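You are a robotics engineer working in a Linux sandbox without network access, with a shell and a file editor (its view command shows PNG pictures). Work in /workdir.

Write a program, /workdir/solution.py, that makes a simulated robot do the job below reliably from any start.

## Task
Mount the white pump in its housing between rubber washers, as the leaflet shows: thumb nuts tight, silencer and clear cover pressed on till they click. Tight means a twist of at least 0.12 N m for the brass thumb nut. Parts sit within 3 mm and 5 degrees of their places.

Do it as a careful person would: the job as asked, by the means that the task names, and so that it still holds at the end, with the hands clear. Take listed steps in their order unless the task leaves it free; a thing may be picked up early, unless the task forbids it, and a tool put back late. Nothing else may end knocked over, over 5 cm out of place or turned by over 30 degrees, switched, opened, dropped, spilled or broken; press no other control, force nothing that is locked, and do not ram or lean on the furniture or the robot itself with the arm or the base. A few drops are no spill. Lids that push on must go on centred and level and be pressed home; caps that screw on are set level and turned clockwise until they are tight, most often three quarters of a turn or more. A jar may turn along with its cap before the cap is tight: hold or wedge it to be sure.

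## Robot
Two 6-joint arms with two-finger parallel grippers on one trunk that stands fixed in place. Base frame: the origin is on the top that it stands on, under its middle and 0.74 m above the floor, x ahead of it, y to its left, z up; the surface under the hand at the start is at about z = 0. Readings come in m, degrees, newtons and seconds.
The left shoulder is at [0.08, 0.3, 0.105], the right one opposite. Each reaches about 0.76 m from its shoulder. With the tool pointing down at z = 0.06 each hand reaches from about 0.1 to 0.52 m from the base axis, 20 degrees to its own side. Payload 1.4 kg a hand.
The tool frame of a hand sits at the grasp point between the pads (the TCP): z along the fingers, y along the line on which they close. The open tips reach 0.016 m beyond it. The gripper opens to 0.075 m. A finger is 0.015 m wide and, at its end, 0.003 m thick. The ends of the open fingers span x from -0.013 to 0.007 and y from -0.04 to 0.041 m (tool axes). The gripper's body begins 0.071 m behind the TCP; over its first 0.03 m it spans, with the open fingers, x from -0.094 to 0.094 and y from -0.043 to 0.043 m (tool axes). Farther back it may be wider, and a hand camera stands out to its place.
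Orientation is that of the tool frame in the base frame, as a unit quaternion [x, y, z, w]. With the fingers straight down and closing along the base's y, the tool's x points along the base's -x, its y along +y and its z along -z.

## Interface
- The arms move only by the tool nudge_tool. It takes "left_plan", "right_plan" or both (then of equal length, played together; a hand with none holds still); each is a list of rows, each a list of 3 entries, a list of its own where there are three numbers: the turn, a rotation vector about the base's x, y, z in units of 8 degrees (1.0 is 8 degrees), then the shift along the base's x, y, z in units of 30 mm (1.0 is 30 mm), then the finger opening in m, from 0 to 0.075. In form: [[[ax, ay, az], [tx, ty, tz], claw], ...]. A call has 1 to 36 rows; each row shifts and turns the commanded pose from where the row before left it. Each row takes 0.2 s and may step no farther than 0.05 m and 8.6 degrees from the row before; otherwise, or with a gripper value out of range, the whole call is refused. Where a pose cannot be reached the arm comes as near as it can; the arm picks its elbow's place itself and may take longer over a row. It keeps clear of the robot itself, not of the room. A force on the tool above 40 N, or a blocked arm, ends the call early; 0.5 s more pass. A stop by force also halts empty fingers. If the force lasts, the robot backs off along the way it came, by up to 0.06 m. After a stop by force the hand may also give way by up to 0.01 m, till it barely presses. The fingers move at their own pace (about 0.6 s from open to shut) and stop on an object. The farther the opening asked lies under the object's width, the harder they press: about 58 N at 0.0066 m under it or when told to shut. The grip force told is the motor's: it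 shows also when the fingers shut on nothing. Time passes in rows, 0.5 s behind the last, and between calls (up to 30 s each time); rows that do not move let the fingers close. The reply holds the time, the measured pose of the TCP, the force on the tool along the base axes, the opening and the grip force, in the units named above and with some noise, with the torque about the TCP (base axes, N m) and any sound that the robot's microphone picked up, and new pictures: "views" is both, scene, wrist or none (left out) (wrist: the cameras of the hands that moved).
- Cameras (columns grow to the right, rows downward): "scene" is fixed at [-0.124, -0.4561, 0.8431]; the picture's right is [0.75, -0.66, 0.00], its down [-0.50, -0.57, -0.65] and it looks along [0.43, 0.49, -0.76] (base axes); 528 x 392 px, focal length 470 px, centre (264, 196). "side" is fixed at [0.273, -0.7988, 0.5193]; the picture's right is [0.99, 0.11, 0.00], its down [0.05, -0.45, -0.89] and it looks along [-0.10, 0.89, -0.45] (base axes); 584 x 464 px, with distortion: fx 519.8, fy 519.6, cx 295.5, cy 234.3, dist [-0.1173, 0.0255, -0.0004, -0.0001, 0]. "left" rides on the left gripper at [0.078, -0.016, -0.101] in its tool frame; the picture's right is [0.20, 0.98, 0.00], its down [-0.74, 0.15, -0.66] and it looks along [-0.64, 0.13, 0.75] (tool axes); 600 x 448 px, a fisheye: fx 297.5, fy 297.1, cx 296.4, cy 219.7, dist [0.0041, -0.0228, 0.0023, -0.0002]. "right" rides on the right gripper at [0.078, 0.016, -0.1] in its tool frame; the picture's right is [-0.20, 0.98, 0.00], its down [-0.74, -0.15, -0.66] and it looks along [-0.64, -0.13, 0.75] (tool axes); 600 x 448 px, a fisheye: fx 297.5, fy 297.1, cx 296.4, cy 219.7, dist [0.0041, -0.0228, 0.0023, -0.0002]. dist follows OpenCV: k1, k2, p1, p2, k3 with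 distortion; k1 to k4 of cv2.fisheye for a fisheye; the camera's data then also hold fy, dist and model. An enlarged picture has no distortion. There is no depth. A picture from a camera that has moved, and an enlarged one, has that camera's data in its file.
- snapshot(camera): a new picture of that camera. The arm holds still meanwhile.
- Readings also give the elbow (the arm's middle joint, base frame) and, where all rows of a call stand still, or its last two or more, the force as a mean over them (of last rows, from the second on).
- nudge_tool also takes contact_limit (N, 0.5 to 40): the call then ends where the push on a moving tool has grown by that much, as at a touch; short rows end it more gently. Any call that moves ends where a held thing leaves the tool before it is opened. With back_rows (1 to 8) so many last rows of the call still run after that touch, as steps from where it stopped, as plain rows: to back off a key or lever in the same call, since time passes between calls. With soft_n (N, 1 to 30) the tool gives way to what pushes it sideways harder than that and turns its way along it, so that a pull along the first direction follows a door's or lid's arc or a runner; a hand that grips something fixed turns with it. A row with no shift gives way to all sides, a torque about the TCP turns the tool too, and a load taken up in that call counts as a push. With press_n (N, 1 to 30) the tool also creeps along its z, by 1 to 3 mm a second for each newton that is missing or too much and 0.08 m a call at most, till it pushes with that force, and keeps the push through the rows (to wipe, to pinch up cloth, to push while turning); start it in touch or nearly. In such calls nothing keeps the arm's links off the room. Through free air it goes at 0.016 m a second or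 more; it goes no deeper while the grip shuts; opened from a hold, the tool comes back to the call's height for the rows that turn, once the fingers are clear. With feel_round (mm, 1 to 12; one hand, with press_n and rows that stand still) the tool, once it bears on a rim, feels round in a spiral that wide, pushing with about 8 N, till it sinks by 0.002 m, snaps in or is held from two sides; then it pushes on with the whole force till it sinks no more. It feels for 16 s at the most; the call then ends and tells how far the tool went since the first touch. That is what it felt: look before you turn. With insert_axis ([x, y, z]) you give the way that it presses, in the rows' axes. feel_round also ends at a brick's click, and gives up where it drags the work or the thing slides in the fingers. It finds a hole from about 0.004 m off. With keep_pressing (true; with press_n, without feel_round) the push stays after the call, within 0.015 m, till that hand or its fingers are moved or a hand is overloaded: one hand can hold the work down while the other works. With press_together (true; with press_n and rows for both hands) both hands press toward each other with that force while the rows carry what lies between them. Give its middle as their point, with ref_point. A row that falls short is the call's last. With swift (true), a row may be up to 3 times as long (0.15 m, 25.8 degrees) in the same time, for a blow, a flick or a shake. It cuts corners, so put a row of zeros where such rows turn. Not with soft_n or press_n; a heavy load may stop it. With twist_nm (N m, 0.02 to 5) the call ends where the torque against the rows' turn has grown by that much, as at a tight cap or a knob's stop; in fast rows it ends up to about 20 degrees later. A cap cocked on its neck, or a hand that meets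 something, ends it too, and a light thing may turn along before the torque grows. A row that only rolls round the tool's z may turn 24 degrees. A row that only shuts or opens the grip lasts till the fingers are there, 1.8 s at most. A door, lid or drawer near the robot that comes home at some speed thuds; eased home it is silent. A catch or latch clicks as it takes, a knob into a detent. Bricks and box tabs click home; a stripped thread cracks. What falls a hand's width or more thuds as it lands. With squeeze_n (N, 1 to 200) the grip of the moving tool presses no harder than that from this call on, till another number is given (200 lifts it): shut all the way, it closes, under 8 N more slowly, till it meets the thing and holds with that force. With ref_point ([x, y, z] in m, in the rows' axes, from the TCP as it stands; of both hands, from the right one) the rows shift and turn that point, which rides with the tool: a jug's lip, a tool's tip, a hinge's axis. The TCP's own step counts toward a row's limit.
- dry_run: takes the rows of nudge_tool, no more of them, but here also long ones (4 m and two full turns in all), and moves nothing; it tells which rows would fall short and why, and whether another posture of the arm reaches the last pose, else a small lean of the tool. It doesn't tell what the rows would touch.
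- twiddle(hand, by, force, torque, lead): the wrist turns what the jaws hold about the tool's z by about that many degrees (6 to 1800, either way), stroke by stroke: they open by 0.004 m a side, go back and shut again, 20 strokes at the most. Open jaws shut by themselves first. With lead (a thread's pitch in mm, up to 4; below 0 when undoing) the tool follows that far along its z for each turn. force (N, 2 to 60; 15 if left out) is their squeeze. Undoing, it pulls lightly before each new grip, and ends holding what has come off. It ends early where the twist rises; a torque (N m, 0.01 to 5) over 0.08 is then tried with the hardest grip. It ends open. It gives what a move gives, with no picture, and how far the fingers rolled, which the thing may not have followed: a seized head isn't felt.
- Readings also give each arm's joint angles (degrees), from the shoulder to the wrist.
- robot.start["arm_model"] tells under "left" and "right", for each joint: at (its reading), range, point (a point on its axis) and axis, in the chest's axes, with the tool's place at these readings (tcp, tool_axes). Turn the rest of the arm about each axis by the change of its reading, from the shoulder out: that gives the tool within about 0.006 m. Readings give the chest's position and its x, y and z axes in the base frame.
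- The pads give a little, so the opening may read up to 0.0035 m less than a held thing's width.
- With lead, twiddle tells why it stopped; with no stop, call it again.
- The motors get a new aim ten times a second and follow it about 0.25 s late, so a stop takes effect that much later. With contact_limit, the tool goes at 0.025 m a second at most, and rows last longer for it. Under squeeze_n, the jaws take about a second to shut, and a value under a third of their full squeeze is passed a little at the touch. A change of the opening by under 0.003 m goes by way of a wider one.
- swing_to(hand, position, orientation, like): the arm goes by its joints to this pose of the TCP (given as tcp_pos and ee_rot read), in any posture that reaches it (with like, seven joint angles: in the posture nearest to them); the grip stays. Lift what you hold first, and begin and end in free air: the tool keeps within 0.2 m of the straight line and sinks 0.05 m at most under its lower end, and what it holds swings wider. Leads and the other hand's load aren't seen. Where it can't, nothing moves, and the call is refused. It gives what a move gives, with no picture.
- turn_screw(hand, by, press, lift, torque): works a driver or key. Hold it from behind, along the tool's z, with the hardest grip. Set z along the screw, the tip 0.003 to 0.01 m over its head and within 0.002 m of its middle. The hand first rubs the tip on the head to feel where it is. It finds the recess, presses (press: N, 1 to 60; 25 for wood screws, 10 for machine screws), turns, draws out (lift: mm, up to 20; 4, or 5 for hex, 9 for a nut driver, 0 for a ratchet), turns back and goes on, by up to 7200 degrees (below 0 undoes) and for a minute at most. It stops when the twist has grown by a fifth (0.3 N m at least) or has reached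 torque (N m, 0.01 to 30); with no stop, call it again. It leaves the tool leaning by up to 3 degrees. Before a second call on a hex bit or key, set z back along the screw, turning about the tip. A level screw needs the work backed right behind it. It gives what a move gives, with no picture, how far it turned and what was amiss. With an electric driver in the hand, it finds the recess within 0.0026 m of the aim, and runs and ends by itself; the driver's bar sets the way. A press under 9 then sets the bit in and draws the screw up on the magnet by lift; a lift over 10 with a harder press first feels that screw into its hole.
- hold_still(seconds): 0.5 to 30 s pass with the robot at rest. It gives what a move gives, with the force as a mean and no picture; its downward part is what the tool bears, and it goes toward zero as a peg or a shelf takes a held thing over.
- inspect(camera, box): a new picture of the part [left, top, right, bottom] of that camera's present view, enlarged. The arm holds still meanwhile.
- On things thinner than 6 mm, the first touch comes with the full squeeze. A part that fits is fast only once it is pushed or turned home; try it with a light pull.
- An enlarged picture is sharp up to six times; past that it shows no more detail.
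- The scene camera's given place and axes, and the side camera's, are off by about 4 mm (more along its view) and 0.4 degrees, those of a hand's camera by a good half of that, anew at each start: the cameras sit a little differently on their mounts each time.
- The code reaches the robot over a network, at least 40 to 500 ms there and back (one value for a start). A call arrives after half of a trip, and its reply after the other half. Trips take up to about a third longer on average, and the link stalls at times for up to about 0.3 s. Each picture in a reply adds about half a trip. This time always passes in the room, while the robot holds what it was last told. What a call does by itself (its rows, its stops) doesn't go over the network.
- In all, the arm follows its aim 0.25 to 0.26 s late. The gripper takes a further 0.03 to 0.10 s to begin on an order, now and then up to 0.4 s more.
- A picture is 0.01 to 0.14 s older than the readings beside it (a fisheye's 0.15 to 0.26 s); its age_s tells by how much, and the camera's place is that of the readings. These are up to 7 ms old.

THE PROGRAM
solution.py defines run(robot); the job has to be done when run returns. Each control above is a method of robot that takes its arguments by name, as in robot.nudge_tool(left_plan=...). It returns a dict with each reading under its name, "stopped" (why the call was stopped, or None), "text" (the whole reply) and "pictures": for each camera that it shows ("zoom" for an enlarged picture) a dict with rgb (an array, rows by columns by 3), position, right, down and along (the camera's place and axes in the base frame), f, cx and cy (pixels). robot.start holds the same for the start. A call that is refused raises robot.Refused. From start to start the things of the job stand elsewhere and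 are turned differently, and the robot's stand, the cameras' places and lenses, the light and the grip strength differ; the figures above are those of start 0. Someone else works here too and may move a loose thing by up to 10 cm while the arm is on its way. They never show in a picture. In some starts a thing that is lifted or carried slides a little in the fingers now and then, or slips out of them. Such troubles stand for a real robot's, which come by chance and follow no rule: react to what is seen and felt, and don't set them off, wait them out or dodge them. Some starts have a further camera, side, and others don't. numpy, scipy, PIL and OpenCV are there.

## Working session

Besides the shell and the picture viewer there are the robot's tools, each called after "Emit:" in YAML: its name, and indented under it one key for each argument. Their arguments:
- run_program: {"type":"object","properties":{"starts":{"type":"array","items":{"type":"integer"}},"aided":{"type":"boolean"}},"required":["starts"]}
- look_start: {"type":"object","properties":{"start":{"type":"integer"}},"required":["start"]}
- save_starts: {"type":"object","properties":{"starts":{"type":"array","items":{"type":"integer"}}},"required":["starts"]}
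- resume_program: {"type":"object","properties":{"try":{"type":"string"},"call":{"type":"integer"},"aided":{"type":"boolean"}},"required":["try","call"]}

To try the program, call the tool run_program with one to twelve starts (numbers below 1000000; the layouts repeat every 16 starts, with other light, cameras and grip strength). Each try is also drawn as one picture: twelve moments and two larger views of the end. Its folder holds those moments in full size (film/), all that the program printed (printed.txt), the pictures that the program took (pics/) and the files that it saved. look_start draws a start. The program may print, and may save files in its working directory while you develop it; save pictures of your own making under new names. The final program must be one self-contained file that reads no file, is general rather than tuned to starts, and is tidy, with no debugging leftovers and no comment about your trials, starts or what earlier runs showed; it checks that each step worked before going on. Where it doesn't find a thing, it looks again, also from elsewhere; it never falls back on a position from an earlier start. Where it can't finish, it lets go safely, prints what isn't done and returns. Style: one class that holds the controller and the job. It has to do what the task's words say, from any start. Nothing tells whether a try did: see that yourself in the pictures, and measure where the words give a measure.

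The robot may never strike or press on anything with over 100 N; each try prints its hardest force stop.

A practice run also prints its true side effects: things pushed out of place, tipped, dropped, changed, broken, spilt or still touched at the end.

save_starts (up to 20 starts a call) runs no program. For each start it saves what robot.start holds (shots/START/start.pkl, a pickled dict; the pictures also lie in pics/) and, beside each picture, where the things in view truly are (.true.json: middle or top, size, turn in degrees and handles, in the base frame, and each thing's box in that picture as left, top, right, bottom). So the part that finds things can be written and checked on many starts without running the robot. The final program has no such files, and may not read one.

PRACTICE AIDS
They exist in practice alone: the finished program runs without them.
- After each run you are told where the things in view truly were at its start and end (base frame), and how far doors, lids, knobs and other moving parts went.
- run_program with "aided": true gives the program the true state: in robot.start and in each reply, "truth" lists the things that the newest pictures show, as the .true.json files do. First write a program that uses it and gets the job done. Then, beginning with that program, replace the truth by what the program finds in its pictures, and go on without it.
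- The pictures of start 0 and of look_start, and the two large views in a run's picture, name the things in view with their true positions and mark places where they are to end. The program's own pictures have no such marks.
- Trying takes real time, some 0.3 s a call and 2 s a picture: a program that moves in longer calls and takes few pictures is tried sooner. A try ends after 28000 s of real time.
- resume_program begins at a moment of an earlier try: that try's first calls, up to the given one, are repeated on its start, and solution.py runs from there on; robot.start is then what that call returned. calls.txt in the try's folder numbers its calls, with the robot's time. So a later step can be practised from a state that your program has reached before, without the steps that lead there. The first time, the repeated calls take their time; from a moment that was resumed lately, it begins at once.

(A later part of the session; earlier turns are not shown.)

Emit:
run_program:
  starts: [212,213,214,215,48132,91765,270022,503847,617290,733019,845661,999998]

```text
start 212: the program ran to its end; ended at 978 s after 460 calls; force stops 0; side effects: none; picture: runs/040_start212/film.png
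truly, at the start (base frame, m): thick rubber washer middle [0.244, 0.184, 0.01], turned -93.0 degrees; thick rubber washer middle [0.241, 0.142, 0.01], turned -93.0 degrees; thick rubber washer middle [0.239, 0.1, 0.01], turned -93.0 degrees; thick rubber washer middle [0.286, 0.181, 0.01], turned -93.0 degrees; thick rubber washer middle [0.283, 0.14, 0.01], turned -93.0 degrees; thick rubber washer middle [0.281, 0.098, 0.01], turned -93.0 degrees; white pump middle [0.39, 0.133, 0.012], turned 165.0 degrees; brass thumb nut middle [0.328, -0.122, 0.006], turned -112.0 degrees; brass thumb nut middle [0.214, -0.226, 0.006], turned 102.0 degrees; brass thumb nut middle [0.179, -0.174, 0.006], turned -96.0 degrees; blue silencer middle [0.356, -0.357, 0.008], turned 111.0 degrees; clear pump cover middle [0.363, -0.228, 0.036], turned -103.0 degrees; yellow washer carrier middle [0.262, 0.141, 0.006], turned -93.0 degrees; black pump housing middle [0.32, -0.02, 0.056], turned -90.0 degrees; leaflet middle [0.606, -0.014, 0.133], turned -88.0 degrees
truly, at the end (base frame, m): thick rubber washer middle [0.3, -0.058, 0.075], turned -121.0 degrees; thick rubber washer middle [0.363, -0.019, 0.075], turned -118.0 degrees; thick rubber washer middle [0.298, 0.017, 0.063], turned -96.0 degrees; thick rubber washer middle [0.298, 0.017, 0.075], turned -116.0 degrees; thick rubber washer middle [0.299, -0.057, 0.063], turned -22.0 degrees; thick rubber washer middle [0.363, -0.02, 0.063], turned -82.0 degrees; white pump middle [0.315, -0.029, 0.079], turned 151.0 degrees; brass thumb nut middle [0.363, -0.019, 0.085], turned -122.0 degrees; brass thumb nut middle [0.299, -0.057, 0.085], turned 35.0 degrees; brass thumb nut middle [0.298, 0.017, 0.085], turned -112.0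 degrees; blue silencer middle [0.32, -0.02, 0.093], turned 169.0 degrees; clear pump cover middle [0.32, -0.02, 0.087], turned -69.0 degrees; yellow washer carrier middle [0.261, 0.14, 0.006], turned -93.0 degrees; black pump housing middle [0.32, -0.02, 0.056], turned -89.0 degrees
mount a pump: the pump is not where it was
The pump is mounted.

start 213: the program ran to its end; ended at 833 s after 480 calls; force stops 0; side effects: none; picture: runs/040_start213/film.png
truly, at the start (base frame, m): thick rubber washer middle [0.166, 0.175, 0.01], turned -86.0 degrees; thick rubber washer middle [0.169, 0.133, 0.01], turned -86.0 degrees; thick rubber washer middle [0.171, 0.091, 0.01], turned -86.0 degrees; thick rubber washer middle [0.208, 0.178, 0.01], turned -86.0 degrees; thick rubber washer middle [0.21, 0.136, 0.01], turned -86.0 degrees; thick rubber washer middle [0.213, 0.094, 0.01], turned -86.0 degrees; white pump middle [0.401, 0.085, 0.012], turned -62.0 degrees; brass thumb nut middle [0.195, -0.195, 0.006], turned 103.0 degrees; brass thumb nut middle [0.21, -0.279, 0.006], turned -69.0 degrees; brass thumb nut middle [0.263, -0.198, 0.006], turned -124.0 degrees; blue silencer middle [0.232, -0.41, 0.008], turned -114.0 degrees; clear pump cover middle [0.382, -0.293, 0.036], turned -84.0 degrees; black pump housing middle [0.32, -0.07, 0.056], turned -90.0 degrees; yellow washer carrier middle [0.189, 0.134, 0.006], turned -86.0 degrees; leaflet middle [0.618, -0.066, 0.133], turned -91.0 degrees
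truly, at the end (base frame, m): thick rubber washer middle [0.299, -0.107, 0.075], turned -34.0 degrees; thick rubber washer middle [0.362, -0.07, 0.075], turned -112.0 degrees; thick rubber washer middle [0.298, -0.032, 0.063], turned -111.0 degrees; thick rubber washer middle [0.299, -0.033, 0.075], turned -56.0 degrees; thick rubber washer middle [0.298, -0.107, 0.063], turned -60.0 degrees; thick rubber washer middle [0.363, -0.07, 0.063], turned -119.0 degrees; white pump middle [0.315, -0.06, 0.079], turned 30.0 degrees; brass thumb nut middle [0.298, -0.033, 0.085], turned 85.0 degrees; brass thumb nut middle [0.298, -0.107, 0.085], turned -49.0 degrees; brass thumb nut middle [0.363, -0.07, 0.085], turned -141.0 degrees; blue silencer middle [0.32, -0.069, 0.093], turned -39.0 degrees; clear pump cover middle [0.32, -0.07, 0.087], turned -43.0 degrees; yellow washer carrier middle [0.19, 0.134, 0.006], turned -87.0 degrees; black pump housing middle [0.32, -0.07, 0.056], turned -90.0 degrees
The pump is mounted.

start 214: the program ran to its end; ended at 780 s after 474 calls; force stops 0; side effects: none; picture: runs/040_start214/film.png
truly, at the start (base frame, m): thick rubber washer middle [0.16, 0.171, 0.01], turned -76.0 degrees; thick rubber washer middle [0.17, 0.131, 0.01], turned -76.0 degrees; thick rubber washer middle [0.18, 0.09, 0.01], turned -76.0 degrees; thick rubber washer middle [0.201, 0.181, 0.01], turned -76.0 degrees; thick rubber washer middle [0.211, 0.14, 0.01], turned -76.0 degrees; thick rubber washer middle [0.221, 0.1, 0.01], turned -76.0 degrees; white pump middle [0.336, 0.149, 0.012], turned -38.0 degrees; brass thumb nut middle [0.135, -0.125, 0.006], turned -122.0 degrees; brass thumb nut middle [0.203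, -0.263, 0.006], turned -100.0 degrees; brass thumb nut middle [0.269, -0.203, 0.006], turned -62.0 degrees; blue silencer middle [0.251, -0.267, 0.008], turned 65.0 degrees; clear pump cover middle [0.386, -0.267, 0.036], turned -82.0 degrees; black pump housing middle [0.32, -0.07, 0.056], turned -90.0 degrees; yellow washer carrier middle [0.19, 0.135, 0.006], turned -76.0 degrees; leaflet middle [0.614, -0.07, 0.133], turned -90.0 degrees
truly, at the end (base frame, m): thick rubber washer middle [0.3, -0.107, 0.075], turned -21.0 degrees; thick rubber washer middle [0.363, -0.07, 0.075], turned -120.0 degrees; thick rubber washer middle [0.299, -0.033, 0.063], turned -71.0 degrees; thick rubber washer middle [0.298, -0.033, 0.075], turned -43.0 degrees; thick rubber washer middle [0.3, -0.107, 0.063], turned -49.0 degrees; thick rubber washer middle [0.363, -0.069, 0.063], turned -151.0 degrees; white pump middle [0.315, -0.079, 0.079], turned 151.0 degrees; brass thumb nut middle [0.298, -0.033, 0.085], turned -173.0 degrees; brass thumb nut middle [0.299, -0.107, 0.085], turned -71.0 degrees; brass thumb nut middle [0.363, -0.069, 0.085], turned -94.0 degrees; blue silencer middle [0.321, -0.07, 0.093], turned 51.0 degrees; clear pump cover middle [0.32, -0.07, 0.087], turned -47.0 degrees; yellow washer carrier middle [0.19, 0.137, 0.006], turned -77.0 degrees; black pump housing middle [0.32, -0.07, 0.056], turned -89.0 degrees
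The pump is mounted.

start 215: the program ran to its end; ended at 894 s after 461 calls; force stops 0; side effects: none; picture: runs/040_start215/film.png
truly, at the start (base frame, m): thick rubber washer middle [0.157, 0.144, 0.01], turned -95.0 degrees; thick rubber washer middle [0.154, 0.102, 0.01], turned -95.0 degrees; thick rubber washer middle [0.15, 0.06, 0.01], turned -95.0 degrees; thick rubber washer middle [0.199, 0.14, 0.01], turned -95.0 degrees; thick rubber washer middle [0.196, 0.098, 0.01], turned -95.0 degrees; thick rubber washer middle [0.213, 0.061, 0.01], turned -16.0 degrees; white pump middle [0.35, 0.157, 0.012], turned -154.0 degrees; brass thumb nut middle [0.164, -0.159, 0.006], turned -71.0 degrees; brass thumb nut middle [0.172, -0.088, 0.006], turned -93.0 degrees; brass thumb nut middle [0.205, -0.226, 0.006], turned -72.0 degrees; blue silencer middle [0.328, -0.332, 0.008], turned -59.0 degrees; clear pump cover middle [0.356, -0.205, 0.036], turned -94.0 degrees; black pump housing middle [0.32, -0.02, 0.056], turned -90.0 degrees; leaflet middle [0.596, -0.056, 0.133], turned -86.0 degrees; yellow washer carrier middle [0.175, 0.1, 0.006], turned -95.0 degrees
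truly, at the end (base frame, m): thick rubber washer middle [0.3, -0.058, 0.075], turned -111.0 degrees; thick rubber washer middle [0.298, 0.017, 0.075], turned -76.0 degrees; thick rubber washer middle [0.3, -0.058, 0.063], turned -124.0 degrees; thick rubber washer middle [0.363, -0.019, 0.075], turned -120.0 degrees; thick rubber washer middle [0.298, 0.016, 0.063], turned -86.0 degrees; thick rubber washer middle [0.364, -0.02, 0.063], turned -114.0 degrees; white pump middle [0.331, -0.02, 0.079], turned -89.0 degrees; brass thumb nut middle [0.298, 0.017, 0.085], turned -110.0 degrees; brass thumb nut middle [0.363, -0.019, 0.085], turned -155.0 degrees; brass thumb nut middle [0.299, -0.058, 0.085], turned -120.0 degrees; blue silencer middle [0.32, -0.02, 0.093], turned -6.0 degrees; clear pump cover middle [0.32, -0.02, 0.087], turned -65.0 degrees; yellow washer carrier middle [0.175, 0.099, 0.006], turned -94.0 degrees; black pump housing middle [0.32, -0.02, 0.056], turned -89.0 degrees
The pump is mounted.

start 48132: the program ran to its end; ended at 786 s after 500 calls; force stops 0; side effects: none; picture: runs/040_start48132/film.png
truly, at the start (base frame, m): thick rubber washer middle [0.244, 0.184, 0.01], turned -93.0 degrees; thick rubber washer middle [0.241, 0.142, 0.01], turned -93.0 degrees; thick rubber washer middle [0.239, 0.1, 0.01], turned -93.0 degrees; thick rubber washer middle [0.286, 0.181, 0.01], turned -93.0 degrees; thick rubber washer middle [0.283, 0.14, 0.01], turned -93.0 degrees; thick rubber washer middle [0.281, 0.098, 0.01], turned -93.0 degrees; white pump middle [0.39, 0.133, 0.012], turned 165.0 degrees; brass thumb nut middle [0.328, -0.122, 0.006], turned -112.0 degrees; brass thumb nut middle [0.214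, -0.226, 0.006], turned 102.0 degrees; brass thumb nut middle [0.179, -0.174, 0.006], turned -96.0 degrees; blue silencer middle [0.356, -0.357, 0.008], turned 111.0 degrees; clear pump cover middle [0.363, -0.228, 0.036], turned -103.0 degrees; yellow washer carrier middle [0.262, 0.141, 0.006], turned -93.0 degrees; black pump housing middle [0.32, -0.02, 0.056], turned -90.0 degrees; leaflet middle [0.606, -0.014, 0.133], turned -88.0 degrees
truly, at the end (base frame, m): thick rubber washer middle [0.3, -0.057, 0.075], turned -119.0 degrees; thick rubber washer middle [0.363, -0.019, 0.075], turned -104.0 degrees; thick rubber washer middle [0.298, 0.017, 0.063], turned -135.0 degrees; thick rubber washer middle [0.298, 0.016, 0.075], turned -111.0 degrees; thick rubber washer middle [0.3, -0.057, 0.063], turned -7.0 degrees; thick rubber washer middle [0.363, -0.019, 0.063], turned -157.0 degrees; white pump middle [0.315, -0.029, 0.079], turned 151.0 degrees; brass thumb nut middle [0.363, -0.019, 0.085], turned 168.0 degrees; brass thumb nut middle [0.299, -0.058, 0.085], turned 32.0 degrees; brass thumb nut middle [0.298, 0.017, 0.085], turned -114.0 degrees; blue silencer middle [0.32, -0.02, 0.093], turned 170.0 degrees; clear pump cover middle [0.32, -0.02, 0.087], turned -69.0 degrees; yellow washer carrier middle [0.262, 0.141, 0.006], turned -92.0 degrees; black pump housing middle [0.32, -0.02, 0.056], turned -89.0 degrees
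mount a pump: the pump slipped out of the fingers
The pump is mounted.

start 91765: the program ran to its end; ended at 767 s after 465 calls; force stops 0; side effects: none; picture: runs/040_start91765/film.png
truly, at the start (base frame, m): thick rubber washer middle [0.166, 0.175, 0.01], turned -86.0 degrees; thick rubber washer middle [0.169, 0.133, 0.01], turned -86.0 degrees; thick rubber washer middle [0.171, 0.091, 0.01], turned -86.0 degrees; thick rubber washer middle [0.208, 0.178, 0.01], turned -86.0 degrees; thick rubber washer middle [0.21, 0.136, 0.01], turned -86.0 degrees; thick rubber washer middle [0.213, 0.094, 0.01], turned -86.0 degrees; white pump middle [0.401, 0.085, 0.012], turned -62.0 degrees; brass thumb nut middle [0.195, -0.195, 0.006], turned 103.0 degrees; brass thumb nut middle [0.21, -0.279, 0.006], turned -69.0 degrees; brass thumb nut middle [0.263, -0.198, 0.006], turned -124.0 degrees; blue silencer middle [0.232, -0.41, 0.008], turned -114.0 degrees; clear pump cover middle [0.382, -0.293, 0.036], turned -84.0 degrees; black pump housing middle [0.32, -0.07, 0.056], turned -90.0 degrees; yellow washer carrier middle [0.189, 0.134, 0.006], turned -86.0 degrees; leaflet middle [0.618, -0.066, 0.133], turned -91.0 degrees
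truly, at the end (base frame, m): thick rubber washer middle [0.299, -0.107, 0.075], turned -30.0 degrees; thick rubber washer middle [0.363, -0.07, 0.075], turned -123.0 degrees; thick rubber washer middle [0.298, -0.033, 0.063], turned -79.0 degrees; thick rubber washer middle [0.298, -0.033, 0.075], turned -166.0 degrees; thick rubber washer middle [0.299, -0.106, 0.063], turned -76.0 degrees; thick rubber washer middle [0.363, -0.07, 0.063], turned -119.0 degrees; white pump middle [0.315, -0.061, 0.079], turned 30.0 degrees; brass thumb nut middle [0.298, -0.032, 0.085], turned 93.0 degrees; brass thumb nut middle [0.298, -0.107, 0.085], turned -51.0 degrees; brass thumb nut middle [0.363, -0.07, 0.085], turned -129.0 degrees; blue silencer middle [0.32, -0.07, 0.093], turned -39.0 degrees; clear pump cover middle [0.32, -0.07, 0.087], turned -44.0 degrees; yellow washer carrier middle [0.189, 0.135, 0.006], turned -87.0 degrees; black pump housing middle [0.32, -0.07, 0.056], turned -90.0 degrees
The pump is mounted.

start 270022: the program ran to its end; ended at 855 s after 468 calls; force stops 0; side effects: none; picture: runs/040_start270022/film.png
truly, at the start (base frame, m): thick rubber washer middle [0.16, 0.171, 0.01], turned -76.0 degrees; thick rubber washer middle [0.17, 0.131, 0.01], turned -76.0 degrees; thick rubber washer middle [0.18, 0.09, 0.01], turned -76.0 degrees; thick rubber washer middle [0.201, 0.181, 0.01], turned -76.0 degrees; thick rubber washer middle [0.211, 0.14, 0.01], turned -76.0 degrees; thick rubber washer middle [0.221, 0.1, 0.01], turned -76.0 degrees; white pump middle [0.336, 0.149, 0.012], turned -38.0 degrees; brass thumb nut middle [0.135, -0.125, 0.006], turned -122.0 degrees; brass thumb nut middle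 [0.203, -0.263, 0.006], turned -100.0 degrees; brass thumb nut middle [0.269, -0.203, 0.006], turned -62.0 degrees; blue silencer middle [0.251, -0.267, 0.008], turned 65.0 degrees; clear pump cover middle [0.386, -0.267, 0.036], turned -82.0 degrees; black pump housing middle [0.32, -0.07, 0.056], turned -90.0 degrees; yellow washer carrier middle [0.19, 0.135, 0.006], turned -76.0 degrees; leaflet middle [0.614, -0.07, 0.133], turned -90.0 degrees
truly, at the end (base frame, m): thick rubber washer middle [0.3, -0.107, 0.075], turned -27.0 degrees; thick rubber washer middle [0.363, -0.07, 0.075], turned -86.0 degrees; thick rubber washer middle [0.298, -0.034, 0.063], turned -74.0 degrees; thick rubber washer middle [0.298, -0.034, 0.075], turned -119.0 degrees; thick rubber washer middle [0.299, -0.107, 0.063], turned -47.0 degrees; thick rubber washer middle [0.363, -0.07, 0.063], turned -137.0 degrees; white pump middle [0.315, -0.08, 0.079], turned 151.0 degrees; brass thumb nut middle [0.298, -0.033, 0.085], turned -177.0 degrees; brass thumb nut middle [0.299, -0.108, 0.085], turned -81.0 degrees; brass thumb nut middle [0.363, -0.069, 0.085], turned -64.0 degrees; blue silencer middle [0.32, -0.071, 0.093], turned 52.0 degrees; clear pump cover middle [0.32, -0.07, 0.087], turned 29.0 degrees; yellow washer carrier middle [0.191, 0.135, 0.006], turned -77.0 degrees; black pump housing middle [0.32, -0.07, 0.056], turned -89.0 degrees
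mount a cover: the cover slipped out of the fingers
The pump is mounted.

start 503847: the program ran to its end; ended at 1031 s after 499 calls; force stops 0; side effects: none; picture: runs/040_start503847/film.png
truly, at the start (base frame, m): thick rubber washer middle [0.157, 0.144, 0.01], turned -95.0 degrees; thick rubber washer middle [0.154, 0.102, 0.01], turned -95.0 degrees; thick rubber washer middle [0.15, 0.06, 0.01], turned -95.0 degrees; thick rubber washer middle [0.199, 0.14, 0.01], turned -95.0 degrees; thick rubber washer middle [0.196, 0.098, 0.01], turned -95.0 degrees; thick rubber washer middle [0.213, 0.061, 0.01], turned -16.0 degrees; white pump middle [0.35, 0.157, 0.012], turned -154.0 degrees; brass thumb nut middle [0.164, -0.159, 0.006], turned -71.0 degrees; brass thumb nut middle [0.172, -0.088, 0.006], turned -93.0 degrees; brass thumb nut middle [0.205, -0.226, 0.006], turned -72.0 degrees; blue silencer middle [0.328, -0.332, 0.008], turned -59.0 degrees; clear pump cover middle [0.356, -0.205, 0.036], turned -94.0 degrees; black pump housing middle [0.32, -0.02, 0.056], turned -90.0 degrees; leaflet middle [0.596, -0.056, 0.133], turned -86.0 degrees; yellow washer carrier middle [0.175, 0.1, 0.006], turned -95.0 degrees
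truly, at the end (base frame, m): thick rubber washer middle [0.3, -0.057, 0.075], turned -125.0 degrees; thick rubber washer middle [0.298, 0.017, 0.075], turned -75.0 degrees; thick rubber washer middle [0.299, -0.058, 0.063], turned -124.0 degrees; thick rubber washer middle [0.363, -0.02, 0.075], turned -122.0 degrees; thick rubber washer middle [0.298, 0.017, 0.063], turned -86.0 degrees; thick rubber washer middle [0.363, -0.02, 0.063], turned -99.0 degrees; white pump middle [0.33, -0.02, 0.079], turned -89.0 degrees; brass thumb nut middle [0.298, 0.017, 0.085], turned -148.0 degrees; brass thumb nut middle [0.363, -0.019, 0.085], turned -149.0 degrees; brass thumb nut middle [0.299, -0.058, 0.085], turned -69.0 degrees; blue silencer middle [0.32, -0.02, 0.093], turned -5.0 degrees; clear pump cover middle [0.32, -0.02, 0.087], turned -65.0 degrees; yellow washer carrier middle [0.176, 0.099, 0.006], turned -95.0 degrees; black pump housing middle [0.32, -0.02, 0.056], turned -89.0 degrees
mount a nut: the nut is not where it was
The pump is mounted.

start 617290: the program ran to its end; ended at 836 s after 487 calls; force stops 0; side effects: none; picture: runs/040_start617290/film.png
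truly, at the start (base frame, m): thick rubber washer middle [0.179, 0.212, 0.01], turned -31.0 degrees; thick rubber washer middle [0.192, 0.155, 0.01], turned -90.0 degrees; thick rubber washer middle [0.192, 0.113, 0.01], turned -90.0 degrees; thick rubber washer middle [0.234, 0.198, 0.01], turned -90.0 degrees; thick rubber washer middle [0.234, 0.156, 0.01], turned -90.0 degrees; thick rubber washer middle [0.234, 0.114, 0.01], turned -90.0 degrees; white pump middle [0.41, 0.164, 0.012], turned -46.0 degrees; brass thumb nut middle [0.167, -0.03, 0.006], turned -55.0 degrees; brass thumb nut middle [0.269, -0.128, 0.006], turned -109.0 degrees; brass thumb nut middle [0.147, -0.155, 0.006], turned -126.0 degrees; blue silencer middle [0.224, -0.296, 0.008], turned -89.0 degrees; clear pump cover middle [0.384, -0.202, 0.036], turned -84.0 degrees; yellow washer carrier middle [0.213, 0.155, 0.006], turned -90.0 degrees; leaflet middle [0.608, -0.101, 0.133], turned -86.0 degrees; black pump housing middle [0.32, -0.02, 0.056], turned -90.0 degrees
truly, at the end (base frame, m): thick rubber washer middle [0.3, -0.057, 0.075], turned 40.0 degrees; thick rubber washer middle [0.363, -0.02, 0.075], turned -178.0 degrees; thick rubber washer middle [0.298, 0.016, 0.063], turned -85.0 degrees; thick rubber washer middle [0.298, 0.016, 0.075], turned -105.0 degrees; thick rubber washer middle [0.3, -0.058, 0.063], turned -2.0 degrees; thick rubber washer middle [0.363, -0.02, 0.063], turned -82.0 degrees; white pump middle [0.315, -0.011, 0.079], turned 31.0 degrees; brass thumb nut middle [0.298, 0.017, 0.085], turned -104.0 degrees; brass thumb nut middle [0.363, -0.019, 0.085], turned 121.0 degrees; brass thumb nut middle [0.299, -0.058, 0.085], turned -157.0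 degrees; blue silencer middle [0.32, -0.02, 0.093], turned -26.0 degrees; clear pump cover middle [0.32, -0.02, 0.087], turned -52.0 degrees; yellow washer carrier middle [0.211, 0.156, 0.006], turned -89.0 degrees; black pump housing middle [0.32, -0.02, 0.056], turned -89.0 degrees; leaflet middle [0.608, -0.101, 0.133], turned -86.0 degrees
The pump is mounted.

start 733019: the program ran to its end; ended at 836 s after 447 calls; force stops 0; side effects: none; picture: runs/040_start733019/film.png
truly, at the start (base frame, m): thick rubber washer middle [0.18, 0.236, 0.01], turned -94.0 degrees; thick rubber washer middle [0.177, 0.194, 0.01], turned -94.0 degrees; thick rubber washer middle [0.174, 0.152, 0.01], turned -94.0 degrees; thick rubber washer middle [0.222, 0.233, 0.01], turned -94.0 degrees; thick rubber washer middle [0.219, 0.191, 0.01], turned -94.0 degrees; thick rubber washer middle [0.216, 0.149, 0.01], turned -94.0 degrees; white pump middle [0.369, 0.322, 0.012], turned -60.0 degrees; brass thumb nut middle [0.173, -0.095, 0.006], turned -120.0 degrees; brass thumb nut middle [0.192, -0.151, 0.006], turned -77.0 degrees; brass thumb nut middle [0.309, -0.215, 0.006], turned 138.0 degrees; blue silencer middle [0.265, -0.174, 0.008], turned -119.0 degrees; clear pump cover middle [0.433, -0.225, 0.036], turned -92.0 degrees; yellow washer carrier middle [0.198, 0.192, 0.006], turned -94.0 degrees; black pump housing middle [0.32, 0.03, 0.056], turned -90.0 degrees; leaflet middle [0.614, 0.03, 0.133], turned -90.0 degrees
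truly, at the end (base frame, m): thick rubber washer middle [0.299, -0.007, 0.075], turned -146.0 degrees; thick rubber washer middle [0.363, 0.03, 0.075], turned -170.0 degrees; thick rubber washer middle [0.299, -0.008, 0.063], turned -95.0 degrees; thick rubber washer middle [0.298, 0.066, 0.075], turned -131.0 degrees; thick rubber washer middle [0.298, 0.067, 0.063], turned -107.0 degrees; thick rubber washer middle [0.363, 0.031, 0.063], turned -94.0 degrees; white pump middle [0.331, 0.03, 0.079], turned -89.0 degrees; brass thumb nut middle [0.363, 0.03, 0.085], turned -126.0 degrees; brass thumb nut middle [0.298, 0.067, 0.085], turned -145.0 degrees; brass thumb nut middle [0.299, -0.008, 0.085], turned 78.0 degrees; blue silencer middle [0.32, 0.03, 0.093], turned -99.0 degrees; clear pump cover middle [0.32, 0.03, 0.087], turned -52.0 degrees; yellow washer carrier middle [0.196, 0.191, 0.006], turned -95.0 degrees; black pump housing middle [0.32, 0.03, 0.056], turned -89.0 degrees
The pump is mounted.

start 845661: the program ran to its end; ended at 753 s after 444 calls; force stops 0; side effects: none; picture: runs/040_start845661/film.png
truly, at the start (base frame, m): thick rubber washer middle [0.148, 0.006, 0.01], turned 66.0 degrees; thick rubber washer middle [0.129, -0.057, 0.01], turned -103.0 degrees; thick rubber washer middle [0.128, -0.103, 0.01], turned 2.0 degrees; thick rubber washer middle [0.199, -0.025, 0.01], turned -104.0 degrees; thick rubber washer middle [0.189, -0.066, 0.01], turned -104.0 degrees; thick rubber washer middle [0.179, -0.106, 0.01], turned -104.0 degrees; white pump middle [0.395, -0.018, 0.012], turned -48.0 degrees; brass thumb nut middle [0.203, -0.329, 0.006], turned -113.0 degrees; brass thumb nut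 middle [0.195, -0.447, 0.006], turned -128.0 degrees; brass thumb nut middle [0.201, -0.515, 0.006], turned 75.0 degrees; blue silencer middle [0.114, -0.421, 0.008], turned 51.0 degrees; clear pump cover middle [0.372, -0.5, 0.036], turned 84.0 degrees; black pump housing middle [0.32, -0.22, 0.056], turned -90.0 degrees; leaflet middle [0.618, -0.279, 0.133], turned -89.0 degrees; yellow washer carrier middle [0.169, -0.061, 0.006], turned -104.0 degrees
truly, at the end (base frame, m): thick rubber washer middle [0.3, -0.258, 0.075], turned 5.0 degrees; thick rubber washer middle [0.298, -0.184, 0.075], turned -120.0 degrees; thick rubber washer middle [0.299, -0.258, 0.063], turned -24.0 degrees; thick rubber washer middle [0.363, -0.22, 0.075], turned -152.0 degrees; thick rubber washer middle [0.298, -0.184, 0.063], turned -136.0 degrees; thick rubber washer middle [0.363, -0.22, 0.063], turned -143.0 degrees; white pump middle [0.33, -0.22, 0.079], turned -89.0 degrees; brass thumb nut middle [0.363, -0.219, 0.085], turned -109.0 degrees; brass thumb nut middle [0.298, -0.183, 0.085], turned -98.0 degrees; brass thumb nut middle [0.299, -0.258, 0.085], turned 86.0 degrees; blue silencer middle [0.319, -0.22, 0.093], turned 67.0 degrees; clear pump cover middle [0.32, -0.22, 0.087], turned 131.0 degrees; black pump housing middle [0.32, -0.22, 0.056], turned -89.0 degrees; leaflet middle [0.618, -0.279, 0.133], turned -89.0 degrees; yellow washer carrier middle [0.168, -0.061, 0.006], turned -103.0 degrees
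The pump is mounted.

start 999998: the program ran to its end; ended at 884 s after 516 calls; force stops 0; side effects: none; picture: runs/040_start999998/film.png
truly, at the start (base frame, m): thick rubber washer middle [0.181, 0.198, 0.01], turned -99.0 degrees; thick rubber washer middle [0.214, 0.146, 0.01], turned -62.0 degrees; thick rubber washer middle [0.234, 0.109, 0.01], turned -62.0 degrees; thick rubber washer middle [0.231, 0.203, 0.01], turned -62.0 degrees; thick rubber washer middle [0.251, 0.166, 0.01], turned -62.0 degrees; thick rubber washer middle [0.271, 0.129, 0.01], turned -62.0 degrees; white pump middle [0.538, 0.185, 0.012], turned -70.0 degrees; brass thumb nut middle [0.193, -0.104, 0.006], turned 175.0 degrees; brass thumb nut middle [0.165, -0.153, 0.006], turned -115.0 degrees; brass thumb nut middle [0.244, -0.193, 0.006], turned -64.0 degrees; blue silencer middle [0.146, -0.262, 0.008], turned 10.0 degrees; clear pump cover middle [0.382, -0.257, 0.036], turned -82.0 degrees; yellow washer carrier middle [0.233, 0.156, 0.006], turned -62.0 degrees; leaflet middle [0.6, -0.099, 0.133], turned -90.0 degrees; black pump housing middle [0.32, -0.02, 0.056], turned -90.0 degrees
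truly, at the end (base frame, m): thick rubber washer middle [0.3, -0.057, 0.075], turned 143.0 degrees; thick rubber washer middle [0.299, -0.057, 0.063], turned -148.0 degrees; thick rubber washer middle [0.363, -0.019, 0.063], turned -86.0 degrees; thick rubber washer middle [0.298, 0.016, 0.075], turned -76.0 degrees; thick rubber washer middle [0.363, -0.019, 0.075], turned 16.0 degrees; thick rubber washer middle [0.298, 0.017, 0.063], turned -86.0 degrees; white pump middle [0.315, -0.029, 0.079], turned 151.0 degrees; brass thumb nut middle [0.363, -0.019, 0.085], turned 125.0 degrees; brass thumb nut middle [0.299, -0.058, 0.085], turned -145.0 degrees; brass thumb nut middle [0.298, 0.017, 0.085], turned -78.0 degrees; blue silencer middle [0.32, -0.02, 0.093], turned -11.0 degrees; clear pump cover middle [0.32, -0.02, 0.087], turned -43.0 degrees; yellow washer carrier middle [0.232, 0.157, 0.006], turned -62.0 degrees; black pump housing middle [0.32, -0.02, 0.056], turned -89.0 degrees
The pump is mounted.
```

```bash
cd /workdir; python - <<'E'
import glob,cv2,re,numpy as np
def pics(d):
    fs=[f for f in glob.glob(d+'/pics/*.png')]
    return sorted(fs,key=lambda f:int(re.match(r'\d+',f.split('/')[-1])[0]))
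tiles=[]
for d in sorted(glob.glob('runs/040_*')):
    im=cv2.resize(cv2.imread(pics(d)[-1]),(300,300),interpolation=cv2.INTER_AREA)
    cv2.putText(im,d.split('start')[1],(5,20),0,0.7,(0,255,255),2); tiles.append(im)
cv2.imwrite('tmp/ends040.png',np.vstack([np.hstack(tiles[i:i+4]) for i in (0,4,8)]))
rows=[]
for s in (48132,270022,212,503847):
    d=f'runs/040_start{s}'
    fs=pics(d)
    calls=[l.split() for l in open(d+'/calls.txt') if l.split()[-1] in('inspect','snapshot')]
    snaps=[(i,f) for i,f in enumerate(fs) if not f.endswith('zoom.png') and not f.split('/')[-1].startswith('000')]
    print(s,[f.split('/')[-1] for _,f in snaps],[l.strip() for l in open(d+'/calls.txt') if 'hold_still' in l])
    late=[i for i,f in snaps if int(f.split('/')[-1][:3])>110]
    i=late[0] if late else len(fs)-6
    t=[]
    for f in fs[i-2:i+3]:
        im=cv2.resize(cv2.imread(f),(270,270),interpolation=cv2.INTER_AREA); cv2.putText(im,f'{s} {f.split("/")[-1][:-4]}',(5,20),0,0.55,(0,0,255),2); t.append(im)
    rows.append(np.hstack(t))
cv2.imwrite('tmp/events040.png',np.vstack(rows))
E
md5sum solution.py runs/040_start212/solution.py
```

```text
48132 ['007_left.png', '033_right.png', '055_right.png', '161_left.png'] ['132 172.6 s hold_still']
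270022 ['008_right.png', '034_left.png', '054_left.png', '495_right.png'] ['443 809.6 s hold_still']
212 ['008_left.png', '035_right.png', '049_right.png', '156_left.png'] []
503847 ['008_left.png', '035_right.png', '052_right.png', '062_right.png', '307_right.png'] []
237b758fb7657dde50a4728cbc5d6d93  solution.py
237b758fb7657dde50a4728cbc5d6d93  runs/040_start212/solution.py
```

View /workdir/tmp/ends040.png

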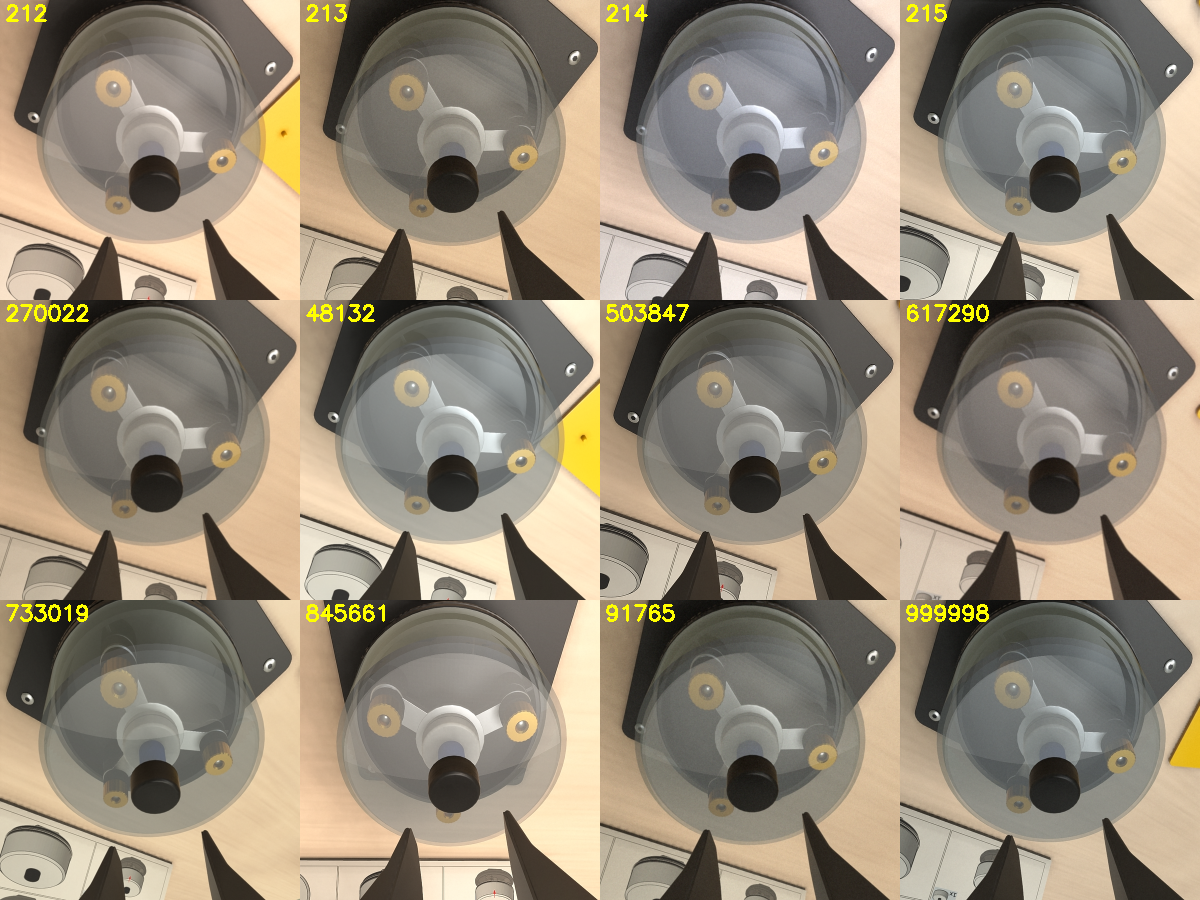

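View /workdir/tmp/events040.png

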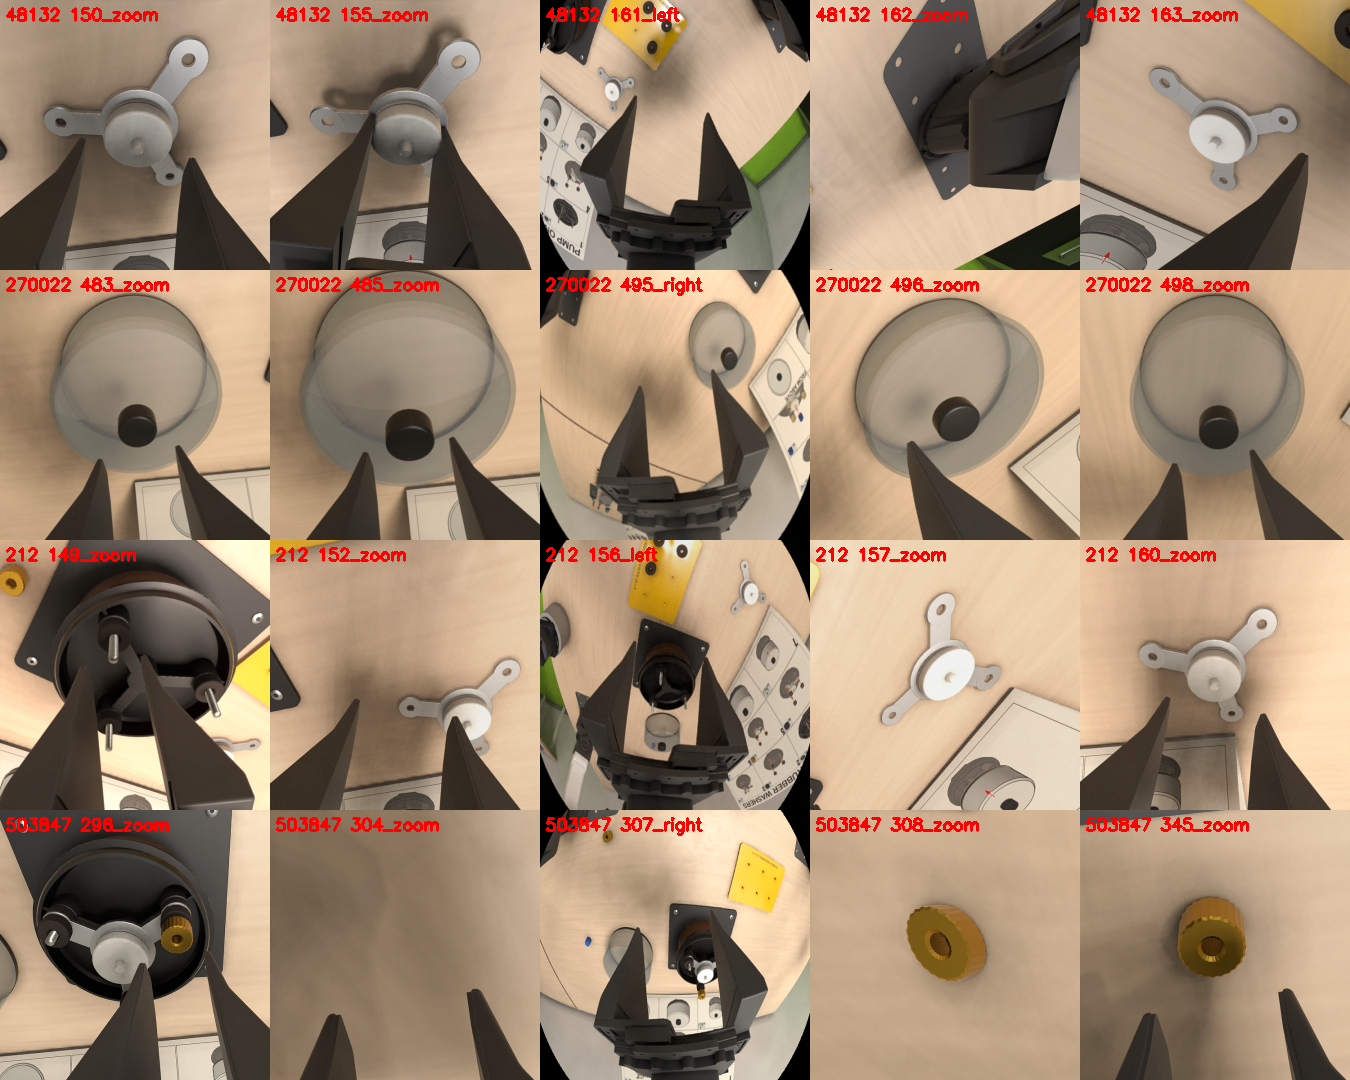

